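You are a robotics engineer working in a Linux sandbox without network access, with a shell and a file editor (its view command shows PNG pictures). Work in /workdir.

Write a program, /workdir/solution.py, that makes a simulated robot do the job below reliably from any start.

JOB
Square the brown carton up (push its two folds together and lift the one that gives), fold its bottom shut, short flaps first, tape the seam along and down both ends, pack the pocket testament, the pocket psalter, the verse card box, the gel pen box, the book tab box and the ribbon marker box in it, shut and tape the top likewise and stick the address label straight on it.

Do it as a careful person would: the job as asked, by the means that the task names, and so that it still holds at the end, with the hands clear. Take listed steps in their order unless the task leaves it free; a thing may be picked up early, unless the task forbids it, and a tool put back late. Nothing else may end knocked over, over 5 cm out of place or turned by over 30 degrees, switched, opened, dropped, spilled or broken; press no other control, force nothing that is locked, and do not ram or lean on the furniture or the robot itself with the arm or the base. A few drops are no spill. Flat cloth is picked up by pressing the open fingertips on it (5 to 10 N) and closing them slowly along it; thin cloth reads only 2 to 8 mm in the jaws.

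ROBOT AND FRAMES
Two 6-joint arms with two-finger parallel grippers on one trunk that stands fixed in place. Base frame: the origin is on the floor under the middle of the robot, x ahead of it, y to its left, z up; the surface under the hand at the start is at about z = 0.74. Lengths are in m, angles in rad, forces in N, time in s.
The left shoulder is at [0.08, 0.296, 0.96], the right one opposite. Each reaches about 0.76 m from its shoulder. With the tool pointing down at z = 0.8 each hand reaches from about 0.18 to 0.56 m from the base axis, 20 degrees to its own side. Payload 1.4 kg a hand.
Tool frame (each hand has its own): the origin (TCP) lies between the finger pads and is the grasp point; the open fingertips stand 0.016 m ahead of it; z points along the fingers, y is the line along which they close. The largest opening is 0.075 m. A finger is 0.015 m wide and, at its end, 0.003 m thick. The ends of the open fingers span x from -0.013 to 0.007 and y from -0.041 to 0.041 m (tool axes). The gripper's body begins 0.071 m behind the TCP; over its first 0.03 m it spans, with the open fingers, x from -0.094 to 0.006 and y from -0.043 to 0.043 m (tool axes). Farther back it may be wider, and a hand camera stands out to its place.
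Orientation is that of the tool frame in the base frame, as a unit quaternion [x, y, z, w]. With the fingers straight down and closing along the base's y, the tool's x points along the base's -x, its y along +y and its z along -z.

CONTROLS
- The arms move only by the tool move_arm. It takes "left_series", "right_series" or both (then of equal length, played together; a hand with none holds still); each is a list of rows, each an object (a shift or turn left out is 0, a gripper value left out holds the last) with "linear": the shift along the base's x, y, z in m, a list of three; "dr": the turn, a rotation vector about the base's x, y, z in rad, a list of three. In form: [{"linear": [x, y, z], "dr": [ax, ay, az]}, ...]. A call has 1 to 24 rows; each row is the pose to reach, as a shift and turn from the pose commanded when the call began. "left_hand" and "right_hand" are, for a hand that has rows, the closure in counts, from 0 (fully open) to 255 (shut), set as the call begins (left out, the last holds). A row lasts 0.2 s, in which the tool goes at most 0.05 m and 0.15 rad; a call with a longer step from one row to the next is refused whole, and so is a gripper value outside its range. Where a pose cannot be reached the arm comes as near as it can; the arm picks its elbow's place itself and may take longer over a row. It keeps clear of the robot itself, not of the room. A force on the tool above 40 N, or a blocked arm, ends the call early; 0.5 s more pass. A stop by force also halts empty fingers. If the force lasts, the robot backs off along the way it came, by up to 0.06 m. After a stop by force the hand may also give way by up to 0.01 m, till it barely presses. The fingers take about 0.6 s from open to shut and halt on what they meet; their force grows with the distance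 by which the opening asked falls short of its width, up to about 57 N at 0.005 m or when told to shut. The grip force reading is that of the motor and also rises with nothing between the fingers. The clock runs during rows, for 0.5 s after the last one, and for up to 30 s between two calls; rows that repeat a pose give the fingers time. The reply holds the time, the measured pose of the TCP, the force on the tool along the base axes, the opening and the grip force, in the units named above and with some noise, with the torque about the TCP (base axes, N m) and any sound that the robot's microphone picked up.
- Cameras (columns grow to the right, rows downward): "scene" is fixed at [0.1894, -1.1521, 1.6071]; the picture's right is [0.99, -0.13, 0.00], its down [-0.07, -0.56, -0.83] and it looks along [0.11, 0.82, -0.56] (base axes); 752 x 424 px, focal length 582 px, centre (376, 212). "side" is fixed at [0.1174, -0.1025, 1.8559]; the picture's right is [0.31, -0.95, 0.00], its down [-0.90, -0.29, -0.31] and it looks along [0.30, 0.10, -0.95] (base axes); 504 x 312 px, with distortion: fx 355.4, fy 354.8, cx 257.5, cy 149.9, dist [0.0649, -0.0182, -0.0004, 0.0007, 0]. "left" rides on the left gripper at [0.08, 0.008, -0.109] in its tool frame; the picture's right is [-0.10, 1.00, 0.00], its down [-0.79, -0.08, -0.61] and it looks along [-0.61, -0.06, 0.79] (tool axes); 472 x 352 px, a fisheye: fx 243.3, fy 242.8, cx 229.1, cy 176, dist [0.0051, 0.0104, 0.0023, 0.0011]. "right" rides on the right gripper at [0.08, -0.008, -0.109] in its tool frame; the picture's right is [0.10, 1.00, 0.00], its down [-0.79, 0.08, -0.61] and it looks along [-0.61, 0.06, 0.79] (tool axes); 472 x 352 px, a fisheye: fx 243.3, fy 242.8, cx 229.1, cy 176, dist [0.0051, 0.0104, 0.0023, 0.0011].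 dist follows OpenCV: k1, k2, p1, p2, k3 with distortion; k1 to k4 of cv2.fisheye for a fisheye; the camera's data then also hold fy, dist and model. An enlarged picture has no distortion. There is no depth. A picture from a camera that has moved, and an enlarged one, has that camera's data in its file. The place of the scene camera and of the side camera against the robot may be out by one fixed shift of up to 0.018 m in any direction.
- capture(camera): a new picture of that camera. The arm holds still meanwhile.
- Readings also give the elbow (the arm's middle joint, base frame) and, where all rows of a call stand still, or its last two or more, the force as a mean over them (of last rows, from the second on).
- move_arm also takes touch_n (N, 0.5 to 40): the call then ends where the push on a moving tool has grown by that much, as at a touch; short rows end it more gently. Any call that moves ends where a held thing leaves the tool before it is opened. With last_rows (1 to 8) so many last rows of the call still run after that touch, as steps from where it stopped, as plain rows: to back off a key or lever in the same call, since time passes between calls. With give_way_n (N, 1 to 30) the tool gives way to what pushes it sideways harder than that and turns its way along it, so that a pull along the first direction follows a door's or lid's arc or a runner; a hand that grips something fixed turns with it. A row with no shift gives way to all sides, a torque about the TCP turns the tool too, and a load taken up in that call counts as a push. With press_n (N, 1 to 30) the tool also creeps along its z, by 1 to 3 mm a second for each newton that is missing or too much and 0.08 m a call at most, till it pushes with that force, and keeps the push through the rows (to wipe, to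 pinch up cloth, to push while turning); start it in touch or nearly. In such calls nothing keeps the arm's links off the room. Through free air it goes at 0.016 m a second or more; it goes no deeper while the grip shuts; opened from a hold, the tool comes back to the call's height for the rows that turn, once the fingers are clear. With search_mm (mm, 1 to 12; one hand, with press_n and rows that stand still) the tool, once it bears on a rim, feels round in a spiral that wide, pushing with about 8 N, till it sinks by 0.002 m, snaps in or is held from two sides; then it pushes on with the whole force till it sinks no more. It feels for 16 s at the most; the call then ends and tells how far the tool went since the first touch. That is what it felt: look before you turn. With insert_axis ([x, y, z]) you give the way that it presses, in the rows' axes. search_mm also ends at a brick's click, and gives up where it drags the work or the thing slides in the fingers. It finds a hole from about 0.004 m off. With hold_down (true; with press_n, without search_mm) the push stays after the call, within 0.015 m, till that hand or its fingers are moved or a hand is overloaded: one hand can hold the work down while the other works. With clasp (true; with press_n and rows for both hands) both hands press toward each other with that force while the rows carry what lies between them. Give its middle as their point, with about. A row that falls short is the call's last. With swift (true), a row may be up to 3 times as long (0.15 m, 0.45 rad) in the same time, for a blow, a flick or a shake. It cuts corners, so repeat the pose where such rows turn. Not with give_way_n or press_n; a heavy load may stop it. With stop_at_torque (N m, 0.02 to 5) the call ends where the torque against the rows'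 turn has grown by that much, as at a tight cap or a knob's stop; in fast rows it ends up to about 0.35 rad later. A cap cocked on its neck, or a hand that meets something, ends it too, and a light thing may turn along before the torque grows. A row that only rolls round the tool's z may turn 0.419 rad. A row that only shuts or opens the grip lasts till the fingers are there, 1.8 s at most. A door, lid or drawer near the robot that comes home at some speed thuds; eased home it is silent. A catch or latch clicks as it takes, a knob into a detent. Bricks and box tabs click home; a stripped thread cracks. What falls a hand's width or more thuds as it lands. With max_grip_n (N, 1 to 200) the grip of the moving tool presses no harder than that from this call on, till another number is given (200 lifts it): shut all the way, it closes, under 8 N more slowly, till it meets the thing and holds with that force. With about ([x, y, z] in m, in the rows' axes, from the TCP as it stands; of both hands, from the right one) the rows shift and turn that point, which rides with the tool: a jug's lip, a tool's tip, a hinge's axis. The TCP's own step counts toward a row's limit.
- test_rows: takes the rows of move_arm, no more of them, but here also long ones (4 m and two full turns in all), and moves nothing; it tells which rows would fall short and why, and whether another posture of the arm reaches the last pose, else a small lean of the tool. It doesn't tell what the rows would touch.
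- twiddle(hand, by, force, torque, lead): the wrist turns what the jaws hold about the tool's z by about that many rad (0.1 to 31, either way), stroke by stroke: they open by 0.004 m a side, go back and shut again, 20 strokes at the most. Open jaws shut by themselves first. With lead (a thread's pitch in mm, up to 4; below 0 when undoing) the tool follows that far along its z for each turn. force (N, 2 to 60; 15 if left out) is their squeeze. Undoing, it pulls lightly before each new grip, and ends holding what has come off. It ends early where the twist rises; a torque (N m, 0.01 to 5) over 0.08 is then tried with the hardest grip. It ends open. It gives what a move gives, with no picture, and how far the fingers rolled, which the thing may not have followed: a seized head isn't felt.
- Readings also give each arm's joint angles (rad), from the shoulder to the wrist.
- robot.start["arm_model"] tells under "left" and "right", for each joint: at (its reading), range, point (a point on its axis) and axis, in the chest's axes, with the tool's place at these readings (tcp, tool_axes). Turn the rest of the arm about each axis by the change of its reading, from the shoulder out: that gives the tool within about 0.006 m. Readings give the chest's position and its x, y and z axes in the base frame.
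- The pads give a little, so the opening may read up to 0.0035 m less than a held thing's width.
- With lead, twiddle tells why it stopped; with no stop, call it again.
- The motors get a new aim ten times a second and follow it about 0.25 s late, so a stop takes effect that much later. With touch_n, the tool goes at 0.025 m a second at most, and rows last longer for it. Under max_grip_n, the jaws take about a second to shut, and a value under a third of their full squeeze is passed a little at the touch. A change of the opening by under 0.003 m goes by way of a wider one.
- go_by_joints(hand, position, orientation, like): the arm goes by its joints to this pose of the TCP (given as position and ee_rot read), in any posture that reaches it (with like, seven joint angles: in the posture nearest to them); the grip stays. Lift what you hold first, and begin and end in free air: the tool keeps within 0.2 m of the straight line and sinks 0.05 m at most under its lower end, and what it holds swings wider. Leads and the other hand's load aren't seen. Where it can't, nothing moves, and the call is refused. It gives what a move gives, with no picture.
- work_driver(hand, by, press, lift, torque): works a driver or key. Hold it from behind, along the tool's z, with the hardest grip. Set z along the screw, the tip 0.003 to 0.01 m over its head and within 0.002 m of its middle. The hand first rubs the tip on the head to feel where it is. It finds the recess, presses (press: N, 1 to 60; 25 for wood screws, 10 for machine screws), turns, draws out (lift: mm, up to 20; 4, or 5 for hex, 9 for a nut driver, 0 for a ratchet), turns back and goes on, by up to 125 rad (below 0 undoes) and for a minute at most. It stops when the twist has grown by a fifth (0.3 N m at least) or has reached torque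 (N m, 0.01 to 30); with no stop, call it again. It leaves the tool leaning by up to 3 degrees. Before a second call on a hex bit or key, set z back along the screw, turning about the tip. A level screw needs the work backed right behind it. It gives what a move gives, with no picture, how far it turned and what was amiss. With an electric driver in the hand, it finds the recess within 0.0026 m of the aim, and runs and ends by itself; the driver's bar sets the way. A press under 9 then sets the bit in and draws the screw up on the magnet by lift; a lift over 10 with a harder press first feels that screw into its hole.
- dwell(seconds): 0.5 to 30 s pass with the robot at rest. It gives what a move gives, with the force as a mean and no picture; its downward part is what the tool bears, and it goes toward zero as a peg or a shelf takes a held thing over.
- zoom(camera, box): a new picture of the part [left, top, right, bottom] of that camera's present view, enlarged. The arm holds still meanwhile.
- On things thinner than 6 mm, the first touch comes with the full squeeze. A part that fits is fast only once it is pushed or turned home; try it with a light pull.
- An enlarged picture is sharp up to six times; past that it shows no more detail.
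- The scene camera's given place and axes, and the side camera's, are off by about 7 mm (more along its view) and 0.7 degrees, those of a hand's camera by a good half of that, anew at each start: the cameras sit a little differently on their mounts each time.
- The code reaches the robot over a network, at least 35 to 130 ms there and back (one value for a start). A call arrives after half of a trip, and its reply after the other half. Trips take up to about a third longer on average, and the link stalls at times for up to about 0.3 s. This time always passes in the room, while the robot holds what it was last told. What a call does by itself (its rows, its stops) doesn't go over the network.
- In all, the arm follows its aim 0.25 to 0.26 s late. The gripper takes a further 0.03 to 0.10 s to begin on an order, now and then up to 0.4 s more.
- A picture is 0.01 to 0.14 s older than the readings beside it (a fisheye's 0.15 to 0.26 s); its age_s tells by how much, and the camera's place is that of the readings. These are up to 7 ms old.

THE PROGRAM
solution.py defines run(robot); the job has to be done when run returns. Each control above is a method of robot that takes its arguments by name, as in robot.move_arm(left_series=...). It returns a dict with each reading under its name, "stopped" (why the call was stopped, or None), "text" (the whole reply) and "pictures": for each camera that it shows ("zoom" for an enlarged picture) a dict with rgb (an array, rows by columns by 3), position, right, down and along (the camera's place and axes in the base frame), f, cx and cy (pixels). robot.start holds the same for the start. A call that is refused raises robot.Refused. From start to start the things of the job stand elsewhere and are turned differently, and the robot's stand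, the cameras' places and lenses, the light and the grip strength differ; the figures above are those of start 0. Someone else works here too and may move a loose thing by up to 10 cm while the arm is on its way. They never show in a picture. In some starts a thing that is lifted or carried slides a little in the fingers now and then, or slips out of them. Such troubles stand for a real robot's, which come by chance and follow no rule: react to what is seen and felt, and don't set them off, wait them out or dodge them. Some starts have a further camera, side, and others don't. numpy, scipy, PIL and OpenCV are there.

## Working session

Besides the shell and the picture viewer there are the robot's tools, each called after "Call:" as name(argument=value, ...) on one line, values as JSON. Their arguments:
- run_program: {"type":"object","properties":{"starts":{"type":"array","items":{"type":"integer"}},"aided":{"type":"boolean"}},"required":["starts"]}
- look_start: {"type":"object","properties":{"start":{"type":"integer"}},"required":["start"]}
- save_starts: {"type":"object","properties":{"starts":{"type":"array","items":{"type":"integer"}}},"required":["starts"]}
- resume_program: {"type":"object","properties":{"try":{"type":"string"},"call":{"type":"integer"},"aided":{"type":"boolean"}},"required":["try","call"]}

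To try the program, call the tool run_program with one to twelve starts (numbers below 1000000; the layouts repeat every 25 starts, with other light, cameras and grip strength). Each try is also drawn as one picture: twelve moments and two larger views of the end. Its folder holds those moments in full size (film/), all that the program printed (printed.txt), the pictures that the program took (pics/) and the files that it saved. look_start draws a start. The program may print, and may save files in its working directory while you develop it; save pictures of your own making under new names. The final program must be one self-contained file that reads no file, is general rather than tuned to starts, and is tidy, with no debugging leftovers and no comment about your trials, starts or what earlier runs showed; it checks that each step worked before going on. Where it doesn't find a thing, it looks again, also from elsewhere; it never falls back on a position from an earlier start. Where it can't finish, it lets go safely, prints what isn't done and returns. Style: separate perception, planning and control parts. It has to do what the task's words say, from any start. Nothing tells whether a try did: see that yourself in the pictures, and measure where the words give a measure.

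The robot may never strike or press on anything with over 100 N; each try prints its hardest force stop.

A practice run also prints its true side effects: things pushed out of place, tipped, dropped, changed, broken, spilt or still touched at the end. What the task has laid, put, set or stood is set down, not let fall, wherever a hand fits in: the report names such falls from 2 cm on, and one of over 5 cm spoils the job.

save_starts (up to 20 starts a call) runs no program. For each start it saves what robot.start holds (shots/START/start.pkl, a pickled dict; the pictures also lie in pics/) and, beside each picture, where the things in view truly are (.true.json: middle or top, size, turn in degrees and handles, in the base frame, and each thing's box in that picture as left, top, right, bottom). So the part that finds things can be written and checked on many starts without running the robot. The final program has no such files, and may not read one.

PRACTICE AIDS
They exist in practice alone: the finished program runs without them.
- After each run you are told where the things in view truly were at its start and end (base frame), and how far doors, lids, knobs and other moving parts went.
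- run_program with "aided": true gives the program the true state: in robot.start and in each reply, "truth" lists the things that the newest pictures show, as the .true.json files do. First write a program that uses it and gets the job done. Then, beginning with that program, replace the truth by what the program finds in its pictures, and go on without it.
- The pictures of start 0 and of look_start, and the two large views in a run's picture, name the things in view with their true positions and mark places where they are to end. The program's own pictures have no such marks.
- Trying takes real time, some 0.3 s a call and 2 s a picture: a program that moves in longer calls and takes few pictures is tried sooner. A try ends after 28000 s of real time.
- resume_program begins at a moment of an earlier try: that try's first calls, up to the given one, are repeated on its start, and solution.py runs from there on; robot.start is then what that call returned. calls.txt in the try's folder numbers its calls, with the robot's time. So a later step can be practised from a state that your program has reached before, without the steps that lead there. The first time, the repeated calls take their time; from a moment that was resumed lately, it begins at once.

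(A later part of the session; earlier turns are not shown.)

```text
stopped in row 5 (right hand): the force on the tool passed its limit at 41 N (the readings are from after the stop); the commanded pose is now the measured one
tape the top: there is no room for the hands
tape the top: the tape gun is not to be seen
tape the top: the tape gun is not to be seen
tape the top: the tape gun is not to be seen
tape the top: the tape gun is not to be seen
tape the top: the tape gun is not to be seen
Not done: put the tape gun back; tape the top; lay the label on; press the label on
Not packed: nothing

start 505: the program ran to its end; ended at 1539 s after 699 calls; force stops 0; side effects: none; picture: runs/101_start505/film.png
truly, at the start (base frame, m): brown carton middle [0.386, -0.017, 0.742], turned -73.0 degrees; pocket testament middle [0.305, 0.236, 0.752], turned 109.0 degrees; brown carton inside top [0.344, -0.03, 0.818], turned -73.0 degrees; pocket psalter middle [0.368, 0.346, 0.749], turned 87.0 degrees; verse card box middle [0.472, 0.22, 0.752], turned 89.0 degrees; gel pen box middle [0.569, 0.245, 0.751], turned 179.0 degrees; book tab box middle [0.476, 0.352, 0.75], turned -49.0 degrees; ribbon marker box middle [0.678, 0.293, 0.75], turned -34.0 degrees; address label middle [0.355, -0.492, 0.815], turned -87.0 degrees; brown carton left bottom flap middle [0.295, -0.008, 0.748], turned to 0.0 degrees (shut 90.0, open 0.0); brown carton front bottom flap middle [0.301, -0.043, 0.742], turned to 0.0 degrees (shut 90.0, open 0.0); brown carton left wall middle [0.376, 0.017, 0.748], turned to 2.0 degrees (shut 90.0, open 0.0); brown carton back bottom flap middle [0.346, -0.186, 0.751], turned to 0.0 degrees (shut 90.0, open 0.0);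 brown carton left top flap middle [0.457, 0.042, 0.748], turned to 0.0 degrees (shut 90.0, open 0.0); brown carton back wall middle [0.431, -0.16, 0.751], turned to 178.0 degrees (shut 90.0, open 0.0); brown carton front top flap middle [0.471, 0.009, 0.742], turned to 0.0 degrees (shut 90.0, open 0.0)
truly, at the end (base frame, m): brown carton middle [0.495, -0.047, 0.792], turned -91.0 degrees; pocket testament middle [0.387, -0.107, 0.759], turned 1.0 degrees; brown carton inside top [0.418, -0.046, 0.748], turned -91.0 degrees; pocket psalter middle [0.389, -0.107, 0.78], turned 1.0 degrees; verse card box middle [0.39, -0.106, 0.801], turned 0.0 degrees; gel pen box middle [0.455, -0.083, 0.758], turned 180.0 degrees; book tab box middle [0.455, -0.103, 0.799], turned 179.0 degrees; ribbon marker box middle [0.451, -0.105, 0.779], turned 179.0 degrees; address label middle [0.378, -0.047, 0.845], turned 0.0 degrees; brown carton right top flap middle [0.417, -0.122, 0.839], turned to 89.9 degrees (shut 90.0, open 0.0); brown carton left top flap middle [0.42, 0.026, 0.839], turned to 89.9 degrees (shut 90.0, open 0.0); brown carton back top flap middle [0.379, -0.049, 0.843], turned to 90.2 degrees (shut 90.0, open 0.0); brown carton right wall middle [0.417, -0.16, 0.792], turned to 88.6 degrees (shut 90.0, open 0.0); brown carton left wall middle [0.419, 0.064, 0.792], turned to 88.6 degrees (shut 90.0, open 0.0); brown carton back wall middle [0.341, -0.049, 0.792], turned to 91.4 degrees (shut 90.0, open 0.0); brown carton front top flap middle [0.457, -0.047, 0.843], turned to 90.1 degrees (shut 90.0, open 0.0)
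truly, parts that move: brown carton left bottom flap turns from 90 (shut) to 0 (open) degrees: 0 at the start, 0 to 156.9 on the way, 89.7 at the end; brown carton front bottom flap turns from 90 (shut) to 0 (open) degrees: 0 at the start, 0 to 90.5 on the way, 90 at the end; brown carton left wall turns from 90 (shut) to 0 (open) degrees: 2 at the start, 2 to 135.1 on the way, 88.6 at the end; brown carton back bottom flap turns from 90 (shut) to 0 (open) degrees: 0 at the start, 0 to 90.6 on the way, 90 at the end; brown carton left top flap turns from 90 (shut) to 0 (open) degrees: 0 at the start, 0 to 150.4 on the way, 89.9 at the end; brown carton back wall turns from 90 (shut) to 0 (open) degrees: 178 at the start, 45 to 178 on the way, 91.4 at the end; brown carton front top flap turns from 90 (shut) to 0 (open) degrees: 0 at the start, -2.5 to 90.4 on the way, 90.1 at the end; brown carton back top flap turns from 90 (shut) to 0 (open) degrees: 0 at the start, 0 to 91.1 on the way, 90.2 at the end
The carton is packed, taped and labelled.

start 506: the program ran to its end; ended at 1529 s after 708 calls; force stops 0; side effects: none; picture: runs/101_start506/film.png
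truly, at the start (base frame, m): brown carton middle [0.382, 0.036, 0.742], turned -86.0 degrees; pocket testament middle [0.256, 0.208, 0.752], turned 32.0 degrees; brown carton inside top [0.337, 0.033, 0.818], turned -86.0 degrees; pocket psalter middle [0.297, 0.327, 0.749], turned 157.0 degrees; verse card box middle [0.419, 0.257, 0.752], turned 18.0 degrees; gel pen box middle [0.518, 0.281, 0.751], turned 179.0 degrees; book tab box middle [0.412, 0.364, 0.75], turned 25.0 degrees; ribbon marker box middle [0.662, 0.195, 0.75], turned 94.0 degrees; address label middle [0.369, -0.478, 0.815], turned -94.0 degrees; brown carton front bottom flap middle [0.293, 0.03, 0.742], turned to 0.0 degrees (shut 90.0, open 0.0); brown carton left bottom flap middle [0.295, 0.066, 0.748], turned to 0.0 degrees (shut 90.0, open 0.0); brown carton back bottom flap middle [0.303, -0.119, 0.751], turned to 0.0 degrees (shut 90.0, open 0.0); brown carton right bottom flap middle [0.309, -0.154, 0.744], turned to -0.0 degrees (shut 90.0, open 0.0); brown carton left wall middle [0.379, 0.071, 0.748], turned to 2.0 degrees (shut 90.0, open 0.0); brown carton back wall middle [0.391, -0.113, 0.751], turned to 178.0 degrees (shut 90.0, open 0.0); brown carton right wall middle [0.394, -0.149, 0.744], turned to 2.0 degrees (shut 90.0, open 0.0)
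truly, at the end (base frame, m): brown carton middle [0.494, -0.014, 0.792], turned -91.0 degrees; pocket testament middle [0.383, -0.067, 0.759], turned 0.0 degrees; brown carton inside top [0.417, -0.013, 0.748], turned -91.0 degrees; pocket psalter middle [0.383, -0.073, 0.78], turned 0.0 degrees; verse card box middle [0.383, -0.074, 0.801], turned 0.0 degrees; gel pen box middle [0.451, -0.034, 0.758], turned -1.0 degrees; book tab box middle [0.448, -0.086, 0.799], turned 0.0 degrees; ribbon marker box middle [0.449, -0.07, 0.779], turned 0.0 degrees; address label middle [0.379, -0.01, 0.845], turned -1.0 degrees; brown carton right top flap middle [0.415, -0.089, 0.839], turned to 90.0 degrees (shut 90.0, open 0.0); brown carton back top flap middle [0.378, -0.017, 0.843], turned to 90.3 degrees (shut 90.0, open 0.0); brown carton left top flap middle [0.419, 0.058, 0.839], turned to 90.0 degrees (shut 90.0, open 0.0); brown carton right wall middle [0.415, -0.127, 0.792], turned to 88.2 degrees (shut 90.0, open 0.0); brown carton back wall middle [0.34, -0.016, 0.792], turned to 91.8 degrees (shut 90.0, open 0.0); brown carton front top flap middle [0.456, -0.014, 0.843], turned to 90.2 degrees (shut 90.0, open 0.0); brown carton left wall middle [0.419, 0.096, 0.792], turned to 88.2 degrees (shut 90.0, open 0.0)
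truly, parts that move: brown carton front bottom flap turns from 90 (shut) to 0 (open) degrees: 0 at the start, 0 to 90.3 on the way, 90 at the end; brown carton left bottom flap turns from 90 (shut) to 0 (open) degrees: 0 at the start, 0 to 146.9 on the way, 89.7 at the end; brown carton back bottom flap turns from 90 (shut) to 0 (open) degrees: 0 at the start, 0 to 90.4 on the way, 90 at the end; brown carton right bottom flap turns from 90 (shut) to 0 (open) degrees: -0 at the start, -0 to 151.1 on the way, 89.7 at the end; brown carton left wall turns from 90 (shut) to 0 (open) degrees: 2 at the start, 2 to 112.7 on the way, 88.2 at the end; brown carton back wall turns from 90 (shut) to 0 (open) degrees: 178 at the start, 45 to 178 on the way, 91.8 at the end; brown carton right wall turns from 90 (shut) to 0 (open) degrees: 2 at the start, 2 to 135.1 on the way, 88.2 at the end; brown carton left top flap turns from 90 (shut) to 0 (open) degrees: 0 at the start, 0 to 150.8 on the way, 90 at the end
The carton is packed, taped and labelled.

start 507: the program ran to its end; ended at 985 s after 461 calls; force stops 0; side effects: none; picture: runs/101_start507/film.png
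truly, at the start (base frame, m): brown carton middle [0.483, 0.02, 0.742], turned -89.0 degrees; pocket testament middle [0.31, 0.23, 0.752], turned 82.0 degrees; brown carton inside top [0.438, 0.019, 0.818], turned -89.0 degrees; pocket psalter middle [0.364, 0.319, 0.749], turned -77.0 degrees; verse card box middle [0.48, 0.187, 0.752], turned -83.0 degrees; gel pen box middle [0.599, 0.347, 0.751], turned 80.0 degrees; book tab box middle [0.582, 0.251, 0.75], turned -31.0 degrees; ribbon marker box middle [0.731, 0.211, 0.75], turned 131.0 degrees; address label middle [0.439, -0.492, 0.815], turned -87.0 degrees; brown carton back bottom flap middle [0.396, -0.131, 0.751], turned to 0.0 degrees (shut 90.0, open 0.0); brown carton front bottom flap middle [0.394, 0.018, 0.742], turned to 0.0 degrees (shut 90.0, open 0.0); brown carton left bottom flap middle [0.398, 0.054, 0.748], turned to 0.0 degrees (shut 90.0, open 0.0); brown carton back wall middle [0.485, -0.13, 0.751], turned to 178.0 degrees (shut 90.0, open 0.0); brown carton left wall middle [0.483, 0.055, 0.748], turned to 2.0 degrees (shut 90.0, open 0.0); brown carton back top flap middle [0.574, -0.129, 0.751], turned to 0.0 degrees (shut 90.0, open 0.0); red tape gun middle [0.438, -0.319, 0.769], turned -2.0 degrees
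truly, at the end (base frame, m): brown carton middle [0.508, -0.019, 0.792], turned -87.0 degrees; pocket testament middle [0.403, -0.086, 0.759], turned 4.0 degrees; brown carton inside top [0.432, -0.024, 0.748], turned -87.0 degrees; pocket psalter middle [0.404, -0.09, 0.78], turned -176.0 degrees; verse card box middle [0.48, 0.187, 0.752], turned -83.0 degrees; gel pen box middle [0.465, -0.049, 0.758], turned 4.0 degrees; book tab box middle [0.582, 0.251, 0.75], turned -31.0 degrees; ribbon marker box middle [0.64, 0.196, 0.75], turned 154.0 degrees; address label middle [0.439, -0.492, 0.815], turned -87.0 degrees; brown carton right top flap middle [0.439, -0.138, 0.877], turned to -0.0 degrees (shut 90.0, open 0.0); brown carton back top flap middle [0.356, -0.034, 0.881], turned to 1.0 degrees (shut 90.0, open 0.0); brown carton left top flap middle [0.425, 0.084, 0.877], turned to 1.5 degrees (shut 90.0, open 0.0); brown carton right wall middle [0.438, -0.138, 0.792], turned to 87.6 degrees (shut 90.0, open 0.0); brown carton back wall middle [0.355, -0.034, 0.792], turned to 92.4 degrees (shut 90.0, open 0.0); brown carton left wall middle [0.425, 0.085, 0.792], turned to 87.6 degrees (shut 90.0, open 0.0); brown carton front top flap middle [0.509, -0.019, 0.881], turned to -0.5 degrees (shut 90.0, open 0.0)
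truly, parts that move: brown carton back bottom flap turns from 90 (shut) to 0 (open) degrees: 0 at the start, -1.5 to 90.4 on the way, 90 at the end; brown carton front bottom flap turns from 90 (shut) to 0 (open) degrees: 0 at the start, -1.4 to 90.4 on the way, 90.2 at the end; brown carton left bottom flap turns from 90 (shut) to 0 (open) degrees: 0 at the start, 0 to 151.3 on the way, 89.9 at the end; brown carton back wall turns from 90 (shut) to 0 (open) degrees: 178 at the start, 45 to 178 on the way, 92.4 at the end; brown carton left wall turns from 90 (shut) to 0 (open) degrees: 2 at the start, 2 to 135.1 on the way, 87.6 at the end; brown carton back top flap turns from 90 (shut) to 0 (open) degrees: 0 at the start, 0 to 1.1 on the way, 1 at the end; brown carton right bottom flap turns from 90 (shut) to 0 (open) degrees: -0 at the start, -0 to 154 on the way, 89.9 at the end; brown carton left top flap turns from 90 (shut) to 0 (open) degrees: 0 at the start, 0 to 2.9 on the way, 1.5 at the end
pack the goods: there is no way to bring the ribbon marker box within reach
pack the goods: there is no way to bring the ribbon marker box within reach
pack the goods: there is no way to bring the ribbon marker box within reach
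pack the goods: there is no way to bring the ribbon marker box within reach
pack the goods: there is no way to bring the ribbon marker box within reach
pack the goods: there is no way to bring the ribbon marker box within reach
Not done: pack the goods; fold the top; tape the top; put the tape gun back; lay the label on; press the label on
Not packed: verse card box, book tab box, ribbon marker box

start 508: the program ran to its end; ended at 1521 s after 713 calls; force stops 0; side effects: none; picture: runs/101_start508/film.png
truly, at the start (base frame, m): brown carton middle [0.386, 0.007, 0.742], turned -101.0 degrees; pocket testament middle [0.216, 0.15, 0.752], turned 24.0 degrees; brown carton inside top [0.342, 0.016, 0.818], turned -101.0 degrees; pocket psalter middle [0.214, 0.289, 0.749], turned 116.0 degrees; verse card box middle [0.366, 0.183, 0.752], turned -115.0 degrees; gel pen box middle [0.45, 0.288, 0.751], turned 112.0 degrees; book tab box middle [0.309, 0.285, 0.75], turned 5.0 degrees; ribbon marker box middle [0.578, 0.187, 0.75], turned 78.0 degrees; address label middle [0.405, -0.535, 0.815], turned -84.0 degrees; brown carton back bottom flap middle [0.269, -0.123, 0.751], turned to 0.0 degrees (shut 90.0, open 0.0); brown carton front bottom flap middle [0.299, 0.024, 0.742], turned to 0.0 degrees (shut 90.0, open 0.0); brown carton left bottom flap middle [0.31, 0.058, 0.748], turned to 0.0 degrees (shut 90.0, open 0.0); brown carton back wall middle [0.357, -0.14, 0.751], turned to 178.0 degrees (shut 90.0, open 0.0); brown carton left wall middle [0.393, 0.041, 0.748], turned to 2.0 degrees (shut 90.0, open 0.0); brown carton right wall middle [0.35, -0.175, 0.744], turned to 2.0 degrees (shut 90.0, open 0.0); brown carton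 back top flap middle [0.444, -0.158, 0.751], turned to 0.0 degrees (shut 90.0, open 0.0)
truly, at the end (base frame, m): brown carton middle [0.482, -0.042, 0.792], turned -88.0 degrees; pocket testament middle [0.374, -0.103, 0.759], turned 4.0 degrees; brown carton inside top [0.406, -0.045, 0.748], turned -88.0 degrees; pocket psalter middle [0.378, -0.105, 0.804], turned 1.0 degrees; verse card box middle [0.377, -0.099, 0.783], turned -176.0 degrees; gel pen box middle [0.442, -0.076, 0.758], turned 3.0 degrees; book tab box middle [0.439, -0.098, 0.799], turned 2.0 degrees; ribbon marker box middle [0.444, -0.099, 0.779], turned 3.0 degrees; address label middle [0.366, -0.047, 0.845], turned 2.0 degrees; brown carton right top flap middle [0.409, -0.118, 0.839], turned to 89.9 degrees (shut 90.0, open 0.0); brown carton left top flap middle [0.402, 0.029, 0.839], turned to 89.9 degrees (shut 90.0, open 0.0); brown carton back top flap middle [0.367, -0.046, 0.843], turned to 90.2 degrees (shut 90.0, open 0.0); brown carton right wall middle [0.41, -0.156, 0.792], turned to 90.1 degrees (shut 90.0, open 0.0); brown carton left wall middle [0.401, 0.067, 0.792], turned to 90.1 degrees (shut 90.0, open 0.0); brown carton back wall middle [0.329, -0.048, 0.792], turned to 89.9 degrees (shut 90.0, open 0.0); brown carton front top flap middle [0.444, -0.043, 0.843], turned to 90.1 degrees (shut 90.0, open 0.0)
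truly, parts that move: brown carton back bottom flap turns from 90 (shut) to 0 (open) degrees: 0 at the start, 0 to 90.8 on the way, 90 at the end; brown carton front bottom flap turns from 90 (shut) to 0 (open) degrees: 0 at the start, 0 to 90.8 on the way, 90 at the end; brown carton left bottom flap turns from 90 (shut) to 0 (open) degrees: 0 at the start, 0 to 155.9 on the way, 89.7 at the end; brown carton back wall turns from 90 (shut) to 0 (open) degrees: 178 at the start, 45 to 178 on the way, 89.9 at the end; brown carton left wall turns from 90 (shut) to 0 (open) degrees: 2 at the start, 2 to 135.1 on the way, 90.1 at the end; brown carton right wall turns from 90 (shut) to 0 (open) degrees: 2 at the start, 2 to 135.1 on the way, 90.1 at the end; brown carton back top flap turns from 90 (shut) to 0 (open) degrees: 0 at the start, 0 to 90.8 on the way, 90.2 at the end; brown carton right top flap turns from 90 (shut) to 0 (open) degrees: -0 at the start, -0.2 to 109.3 on the way, 89.9 at the end
pack the goods: left hand out of reach, approached as far as the arm can: row 13 (row 13: the arm would meet the robot's body; short by 0.007 m and 0.07 rad)
The carton is packed, taped and labelled.

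start 509: the program ran to its end; ended at 1527 s after 703 calls; force stops 0; side effects: none; picture: runs/101_start509/film.png
truly, at the start (base frame, m): brown carton middle [0.437, -0.03, 0.742], turned -90.0 degrees; pocket testament middle [0.347, 0.155, 0.752], turned -87.0 degrees; brown carton inside top [0.392, -0.03, 0.818], turned -90.0 degrees; pocket psalter middle [0.396, 0.263, 0.749], turned -89.0 degrees; verse card box middle [0.469, 0.155, 0.752], turned -92.0 degrees; gel pen box middle [0.616, 0.302, 0.751], turned 99.0 degrees; book tab box middle [0.522, 0.223, 0.75], turned 103.0 degrees; ribbon marker box middle [0.612, 0.196, 0.75], turned 160.0 degrees; address label middle [0.385, -0.525, 0.815], turned -90.0 degrees; brown carton front bottom flap middle [0.348, -0.03, 0.742], turned to 0.0 degrees (shut 90.0, open 0.0); brown carton back bottom flap middle [0.348, -0.18, 0.751], turned to 0.0 degrees (shut 90.0, open 0.0); brown carton left bottom flap middle [0.352, 0.005, 0.748], turned to 0.0 degrees (shut 90.0, open 0.0); brown carton left wall middle [0.437, 0.005, 0.748], turned to 2.0 degrees (shut 90.0, open 0.0); brown carton back wall middle [0.437, -0.18, 0.751], turned to 178.0 degrees (shut 90.0, open 0.0); brown carton left top flap middle [0.522, 0.005, 0.748], turned to 0.0 degrees (shut 90.0, open 0.0); brown carton front top flap middle [0.526, -0.03, 0.742], turned to 0.0 degrees (shut 90.0, open 0.0)
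truly, at the end (base frame, m): brown carton middle [0.496, -0.038, 0.792], turned -92.0 degrees; pocket testament middle [0.382, -0.097, 0.759], turned 180.0 degrees; brown carton inside top [0.419, -0.036, 0.748], turned -92.0 degrees; pocket psalter middle [0.388, -0.096, 0.78], turned 179.0 degrees; verse card box middle [0.386, -0.095, 0.801], turned 178.0 degrees; gel pen box middle [0.451, -0.065, 0.758], turned -2.0 degrees; book tab box middle [0.45, -0.095, 0.799], turned -2.0 degrees; ribbon marker box middle [0.449, -0.088, 0.779], turned -1.0 degrees; address label middle [0.378, -0.034, 0.845], turned -2.0 degrees; brown carton right top flap middle [0.415, -0.112, 0.839], turned to 90.0 degrees (shut 90.0, open 0.0); brown carton left top flap middle [0.423, 0.035, 0.839], turned to 90.7 degrees (shut 90.0, open 0.0); brown carton back top flap middle [0.38, -0.041, 0.843], turned to 90.3 degrees (shut 90.0, open 0.0); brown carton right wall middle [0.415, -0.151, 0.792], turned to 87.4 degrees (shut 90.0, open 0.0); brown carton left wall middle [0.422, 0.073, 0.792], turned to 87.4 degrees (shut 90.0, open 0.0); brown carton back wall middle [0.342, -0.04, 0.792], turned to 92.6 degrees (shut 90.0, open 0.0); brown carton front top flap middle [0.457, -0.037, 0.843], turned to 90.2 degrees (shut 90.0, open 0.0)
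truly, parts that move: brown carton front bottom flap turns from 90 (shut) to 0 (open) degrees: 0 at the start, 0 to 90.4 on the way, 90 at the end; brown carton back bottom flap turns from 90 (shut) to 0 (open) degrees: 0 at the start, 0 to 90.4 on the way, 90 at the end; brown carton left bottom flap turns from 90 (shut) to 0 (open) degrees: 0 at the start, 0 to 151.7 on the way, 89.7 at the end; brown carton left wall turns from 90 (shut) to 0 (open) degrees: 2 at the start, 2 to 135.1 on the way, 87.4 at the end; brown carton back wall turns from 90 (shut) to 0 (open) degrees: 178 at the start, 45 to 178 on the way, 92.6 at the end; brown carton left top flap turns from 90 (shut) to 0 (open) degrees: 0 at the start, 0 to 153.2 on the way, 90.7 at the end; brown carton front top flap turns from 90 (shut) to 0 (open) degrees: 0 at the start, -1.8 to 90.4 on the way, 90.2 at the end; brown carton back top flap turns from 90 (shut) to 0 (open) degrees: 0 at the start, 0 to 90.8 on the way, 90.3 at the end
pack the goods: the pocket psalter is no longer where it was
The carton is packed, taped and labelled.

start 510: the program ran to its end; ended at 1565 s after 719 calls; force stops 0; side effects: none; picture: runs/101_start510/film.png
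truly, at the start (base frame, m): brown carton middle [0.387, -0.009, 0.742], turned -100.0 degrees; pocket testament middle [0.304, 0.186, 0.752], turned -78.0 degrees; brown carton inside top [0.343, -0.001, 0.818], turned -100.0 degrees; pocket psalter middle [0.255, 0.299, 0.749], turned 80.0 degrees; verse card box middle [0.423, 0.167, 0.752], turned -91.0 degrees; gel pen box middle [0.547, 0.259, 0.751], turned -179.0 degrees; book tab box middle [0.431, 0.303, 0.75], turned -149.0 degrees; ribbon marker box middle [0.648, 0.311, 0.75], turned -68.0 degrees; address label middle [0.446, -0.493, 0.815], turned -92.0 degrees; brown carton front bottom flap middle [0.3, 0.006, 0.742], turned to 0.0 degrees (shut 90.0, open 0.0); brown carton left bottom flap middle [0.309, 0.04, 0.748], turned to 0.0 degrees (shut 90.0, open 0.0); brown carton back bottom flap middle [0.274, -0.142, 0.751], turned to 0.0 degrees (shut 90.0, open 0.0); brown carton left wall middle [0.393, 0.026, 0.748], turned to 2.0 degrees (shut 90.0, open 0.0); brown carton right bottom flap middle [0.272, -0.177, 0.744], turned to -0.0 degrees (shut 90.0, open 0.0); brown carton back wall middle [0.362, -0.157, 0.751], turned to 178.0 degrees (shut 90.0, open 0.0); brown carton right wall middle [0.356, -0.192, 0.744], turned to 2.0 degrees (shut 90.0, open 0.0)
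truly, at the end (base frame, m): brown carton middle [0.517, -0.023, 0.792], turned -93.0 degrees; pocket testament middle [0.399, -0.077, 0.759], turned 178.0 degrees; brown carton inside top [0.44, -0.018, 0.748], turned -93.0 degrees; pocket psalter middle [0.405, -0.078, 0.78], turned -4.0 degrees; verse card box middle [0.405, -0.076, 0.801], turned 177.0 degrees; gel pen box middle [0.469, -0.059, 0.758], turned 178.0 degrees; book tab box middle [0.467, -0.087, 0.799], turned 177.0 degrees; ribbon marker box middle [0.472, -0.075, 0.779], turned 177.0 degrees; address label middle [0.4, -0.017, 0.845], turned -3.0 degrees; brown carton right top flap middle [0.434, -0.095, 0.839], turned to 90.0 degrees (shut 90.0, open 0.0); brown carton back top flap middle [0.401, -0.022, 0.843], turned to 90.3 degrees (shut 90.0, open 0.0); brown carton left top flap middle [0.446, 0.052, 0.839], turned to 90.9 degrees (shut 90.0, open 0.0); brown carton right wall middle [0.433, -0.133, 0.792], turned to 87.6 degrees (shut 90.0, open 0.0); brown carton back wall middle [0.363, -0.02, 0.792], turned to 92.4 degrees (shut 90.0, open 0.0); brown carton front top flap middle [0.479, -0.02, 0.843], turned to 90.2 degrees (shut 90.0, open 0.0); brown carton left wall middle [0.446, 0.091, 0.792], turned to 87.6 degrees (shut 90.0, open 0.0)
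truly, parts that move: brown carton front bottom flap turns from 90 (shut) to 0 (open) degrees: 0 at the start, 0 to 90.4 on the way, 90 at the end; brown carton left bottom flap turns from 90 (shut) to 0 (open) degrees: 0 at the start, 0 to 150.2 on the way, 89.7 at the end; brown carton back bottom flap turns from 90 (shut) to 0 (open) degrees: 0 at the start, 0 to 90.4 on the way, 90 at the end; brown carton left wall turns from 90 (shut) to 0 (open) degrees: 2 at the start, 2 to 115 on the way, 87.6 at the end; brown carton right bottom flap turns from 90 (shut) to 0 (open) degrees: -0 at the start, -0 to 153.5 on the way, 89.7 at the end; brown carton back wall turns from 90 (shut) to 0 (open) degrees: 178 at the start, 45 to 178 on the way, 92.4 at the end; brown carton right wall turns from 90 (shut) to 0 (open) degrees: 2 at the start, 2 to 135.1 on the way, 87.6 at the end; brown carton back top flap turns from 90 (shut) to 0 (open) degrees: 0 at the start, 0 to 90.8 on the way, 90.3 at the end
pack the goods: there is no way to bring the pocket testament within reach
The carton is packed, taped and labelled.

start 511: the program ran to its end; ended at 1505 s after 699 calls; force stops 0; side effects: none; picture: runs/101_start511/film.png
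truly, at the start (base frame, m): brown carton middle [0.487, 0.12, 0.742], turned -90.0 degrees; pocket testament middle [0.4, 0.324, 0.752], turned 95.0 degrees; brown carton inside top [0.442, 0.12, 0.818], turned -90.0 degrees; pocket psalter middle [0.359, 0.419, 0.749], turned -61.0 degrees; verse card box middle [0.519, 0.305, 0.752], turned -92.0 degrees; gel pen box middle [0.66, 0.439, 0.751], turned 104.0 degrees; book tab box middle [0.534, 0.433, 0.75], turned -29.0 degrees; ribbon marker box middle [0.699, 0.314, 0.75], turned -58.0 degrees; address label middle [0.435, -0.375, 0.815], turned -90.0 degrees; brown carton back bottom flap middle [0.398, -0.03, 0.751], turned to 0.0 degrees (shut 90.0, open 0.0); brown carton left bottom flap middle [0.402, 0.155, 0.748], turned to 0.0 degrees (shut 90.0, open 0.0); brown carton front bottom flap middle [0.398, 0.12, 0.742], turned to 0.0 degrees (shut 90.0, open 0.0); brown carton back wall middle [0.487, -0.03, 0.751], turned to 178.0 degrees (shut 90.0, open 0.0); brown carton left wall middle [0.487, 0.155, 0.748], turned to 2.0 degrees (shut 90.0, open 0.0); brown carton right wall middle [0.487, -0.065, 0.744], turned to 2.0 degrees (shut 90.0, open 0.0); brown carton left top flap middle [0.572, 0.155, 0.748], turned to 0.0 degrees (shut 90.0, open 0.0)
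truly, at the end (base frame, m): brown carton middle [0.502, 0.034, 0.792], turned -87.0 degrees; pocket testament middle [0.4, -0.033, 0.759], turned 4.0 degrees; brown carton inside top [0.426, 0.03, 0.748], turned -87.0 degrees; pocket psalter middle [0.401, -0.035, 0.78], turned -178.0 degrees; verse card box middle [0.4, -0.031, 0.801], turned -178.0 degrees; gel pen box middle [0.461, 0.004, 0.758], turned 4.0 degrees; book tab box middle [0.464, -0.031, 0.799], turned -177.0 degrees; ribbon marker box middle [0.465, -0.025, 0.779], turned -176.0 degrees; address label middle [0.384, 0.029, 0.845], turned 3.0 degrees; brown carton right top flap middle [0.428, -0.047, 0.839], turned to 90.0 degrees (shut 90.0, open 0.0); brown carton back top flap middle [0.388, 0.021, 0.843], turned to 90.3 degrees (shut 90.0, open 0.0); brown carton left top flap middle [0.424, 0.1, 0.838], turned to 92.3 degrees (shut 90.0, open 0.0); brown carton right wall middle [0.432, -0.085, 0.792], turned to 87.5 degrees (shut 90.0, open 0.0); brown carton back wall middle [0.349, 0.019, 0.792], turned to 92.5 degrees (shut 90.0, open 0.0); brown carton left wall middle [0.42, 0.138, 0.792], turned to 87.5 degrees (shut 90.0, open 0.0); brown carton front top flap middle [0.464, 0.032, 0.843], turned to 90.1 degrees (shut 90.0, open 0.0)
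truly, parts that move: brown carton back bottom flap turns from 90 (shut) to 0 (open) degrees: 0 at the start, 0 to 90.4 on the way, 90 at the end; brown carton left bottom flap turns from 90 (shut) to 0 (open) degrees: 0 at the start, 0 to 156 on the way, 89.7 at the end; brown carton front bottom flap turns from 90 (shut) to 0 (open) degrees: 0 at the start, 0 to 90.4 on the way, 90 at the end; brown carton back wall turns from 90 (shut) to 0 (open) degrees: 178 at the start, 45 to 178 on the way, 92.5 at the end; brown carton left wall turns from 90 (shut) to 0 (open) degrees: 2 at the start, 2 to 114.4 on the way, 87.5 at the end; brown carton right wall turns from 90 (shut) to 0 (open) degrees: 2 at the start, 2 to 135 on the way, 87.5 at the end; brown carton left top flap turns from 90 (shut) to 0 (open) degrees: 0 at the start, 0 to 155.9 on the way, 92.3 at the end; brown carton right bottom flap turns from 90 (shut) to 0 (open) degrees: -0 at the start, -0 to 155.2 on the way, 89.7 at the end
pack the goods: the ribbon marker box is no longer where it was
The carton is packed, taped and labelled.
```

```bash
cd /workdir; ls runs/101_start501 runs/101_start501/film; ls runs/101_start501/pics | wc -l; ls runs/101_start501/pics | head -5; grep -n -B12 -A12 "left the tool" runs/101_start501/calls.txt | cut -c1-200 | head -50; head -3 runs/101_start501/calls.txt | cut -c1-300
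```

```text
runs/101_start501:
calls.txt
film
film.png
pics
printed.txt
solution.py

runs/101_start501/film:
00_0s.png
01_39s.png
02_91s.png
03_145s.png
04_212s.png
05_341s.png
06_486s.png
07_743s.png
08_869s.png
09_1018s.png
10_1255s.png
11_1403s.png
280
000_left.json
000_left.png
000_right.json
000_right.png
000_scene.json
1 5.0 s move_arm
2 6.2 s dwell
3 6.3 s zoom
```

View /workdir/runs/101_start501/film.png

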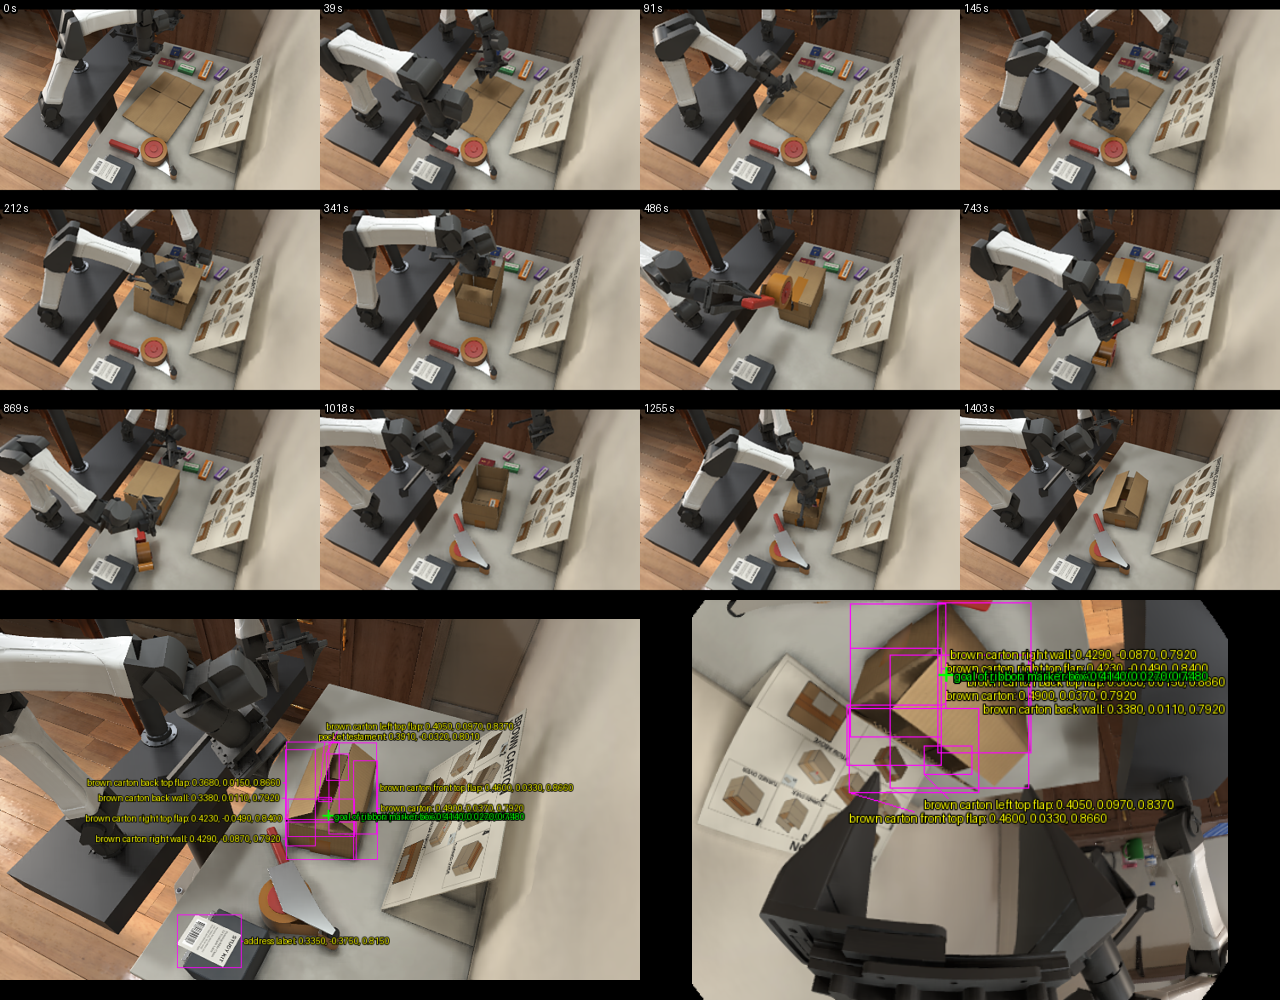

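```bash
cd /workdir && for s in 501 504; do echo == $s; awk '$2>660 && $2<830' runs/101_start$s/calls.txt | awk '{printf "%s:%s:%s ", $1,$2,substr($4,1,4)} END{print ""}'; ls runs/101_start$s/film | tr '\n' ' '; done; ls runs/101_start501/pics | grep png | tr '\n' ' ' | cut -c1-600; cat tools/mont.py
```

```text
== 501
291:660.8:go_b 292:661.6:go_b 293:662.5:move 294:667.0:move 295:668.1:dwel 296:668.2:zoom 297:669.3:dwel 298:669.4:zoom 299:672.3:move 300:673.4:dwel 301:673.5:zoom 302:677.8:move 303:678.9:dwel 304:679.0:zoom 305:682.0:move 306:683.2:dwel 307:683.3:zoom 308:688.2:move 309:689.3:dwel 310:689.4:zoom 311:695.5:dwel 312:696.3:go_b 313:697.2:go_b 314:702.7:move 315:703.9:move 316:705.0:dwel 317:705.1:zoom 318:707.6:move 319:708.7:dwel 320:708.8:zoom 321:712.1:move 322:713.2:dwel 323:713.3:zoom 324:716.0:dwel 325:716.9:go_b 326:717.7:go_b 327:720.8:move 328:721.9:dwel 329:722.0:zoom 330:725.2:move 331:726.3:dwel 332:726.4:zoom 333:729.5:move 334:730.6:dwel 335:730.7:zoom 336:733.5:dwel 337:734.3:go_b 338:735.2:go_b 339:738.4:move 340:739.5:dwel 341:739.7:zoom 342:743.1:move 343:744.2:dwel 344:744.4:zoom 345:747.5:move 346:748.6:dwel 347:748.7:zoom 348:751.6:dwel 349:752.5:go_b 350:753.3:go_b 351:756.3:move 352:757.5:dwel 353:757.6:zoom 354:760.8:move 355:761.9:dwel 356:762.0:zoom 357:765.1:move 358:766.2:dwel 359:766.4:zoom 360:769.1:dwel 361:770.0:go_b 362:770.8:go_b 363:773.8:move 364:774.9:dwel 365:775.0:zoom 366:778.1:move 367:779.2:dwel 368:779.3:zoom 369:782.4:move 370:783.5:dwel 371:783.7:zoom 372:786.5:dwel 373:787.3:go_b 374:788.1:go_b 375:793.9:move 376:797.7:move 377:803.2:move 378:804.0:move 379:805.1:dwel 380:805.2:zoom 381:806.4:dwel 382:806.5:zoom 383:807.5:move 384:809.4:move 385:814.8:move 386:815.9:move 387:817.7:move 388:819.4:dwel 389:821.4:move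 390:822.2:go_b 391:824.5:move 392:825.3:go_b 
00_0s.png 01_39s.png 02_91s.png 03_145s.png 04_212s.png 05_341s.png 06_486s.png 07_743s.png 08_869s.png 09_1018s.png 10_1255s.png 11_1403s.png == 504
314:665.0:move 315:666.1:dwel 316:666.2:zoom 317:668.9:dwel 318:669.7:go_b 319:670.5:go_b 320:673.5:move 321:674.6:dwel 322:674.7:zoom 323:677.3:move 324:678.6:dwel 325:678.7:zoom 326:684.4:move 327:689.4:move 328:690.5:dwel 329:690.6:zoom 330:693.2:dwel 331:694.0:go_b 332:694.8:go_b 333:698.2:move 334:699.3:dwel 335:699.4:zoom 336:701.4:move 337:702.5:dwel 338:702.5:zoom 339:705.3:move 340:706.4:dwel 341:706.6:zoom 342:709.5:dwel 343:710.3:go_b 344:711.1:go_b 345:713.1:move 346:714.2:dwel 347:714.3:zoom 348:715.7:move 349:716.8:dwel 350:716.9:zoom 351:718.8:move 352:719.9:dwel 353:720.0:zoom 354:722.8:dwel 355:723.6:go_b 356:724.4:go_b 357:726.6:move 358:727.7:dwel 359:727.8:zoom 360:730.1:move 361:731.2:dwel 362:731.3:zoom 363:737.1:move 364:737.9:move 365:738.9:dwel 366:739.0:zoom 367:741.7:dwel 368:742.5:go_b 369:743.3:go_b 370:748.8:move 371:752.8:move 372:758.2:move 373:760.3:move 374:761.4:dwel 375:761.5:zoom 376:762.6:dwel 377:762.7:zoom 378:763.7:move 379:765.5:move 380:771.1:move 381:772.0:move 382:773.2:move 383:775.0:dwel 384:777.0:move 385:777.8:go_b 386:780.0:move 387:780.7:go_b 388:786.3:move 389:790.9:move 390:796.5:move 391:797.6:dwel 392:797.7:zoom 393:798.8:dwel 394:798.9:zoom 395:813.1:move 396:818.7:move 397:819.5:move 398:824.3:move 399:825.4:dwel 400:825.5:zoom 401:826.6:dwel 402:826.7:zoom 
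00_0s.png 01_49s.png 02_84s.png 03_149s.png 04_226s.png 05_358s.png 06_496s.png 07_727s.png 08_864s.png 09_1072s.png 10_1254s.png 11_1498s.png 000_left.png 000_right.png 000_scene.png 000_side.png 004_zoom.png 007_zoom.png 011_zoom.png 015_zoom.png 018_zoom.png 022_zoom.png 026_zoom.png 029_zoom.png 033_zoom.png 037_zoom.png 040_zoom.png 046_zoom.png 049_zoom.png 053_zoom.png 057_zoom.png 062_zoom.png 066_zoom.png 069_zoom.png 073_zoom.png 077_zoom.png 083_zoom.png 086_zoom.png 091_zoom.png 094_zoom.png 099_zoom.png 101_zoom.png 120_zoom.png 122_zoom.png 128_zoom.png 130_zoom.png 149_zoom.png 151_zoom.png 158_zoom.png 161_zoom.png 176_zoom.png 178_zoom.png 185_zoom.png 187_zoom.png 204_zoom.png 206_zoom.png 209_zoom.png 213_zoom.png 
import sys,cv2,numpy as np
# mont.py out cols width files...
out,cols,w=sys.argv[1],int(sys.argv[2]),int(sys.argv[3])
ims=[]
for f in sys.argv[4:]:
    im=cv2.imread(f); 
    if im is None: print('missing',f); continue
    im=cv2.resize(im,(w,int(im.shape[0]*w/im.shape[1])),interpolation=cv2.INTER_AREA if w<im.shape[1] else cv2.INTER_CUBIC)
    lab='/'.join(f.split('/')[-2:])[:-4] if len(set(g.rsplit('/',1)[0] for g in sys.argv[4:]))>1 else f.split('/')[-1][:-4]
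    cv2.putText(im,lab,(3,12),0,0.42,(0,0,0),3);cv2.putText(im,lab,(3,12),0,0.42,(0,255,255),1)
    ims.append(im)
rows=[]
for i in range(0,len(ims),cols):
    r=ims[i:i+cols]; h=max(a.shape[0] for a in r)
    row=np.zeros((h,w*cols,3),np.uint8)
    for j,a in enumerate(r): row[:a.shape[0],j*w:(j+1)*w]=a
    rows.append(row)
cv2.imwrite('/workdir/view/'+out+'.png',np.vstack(rows))
```

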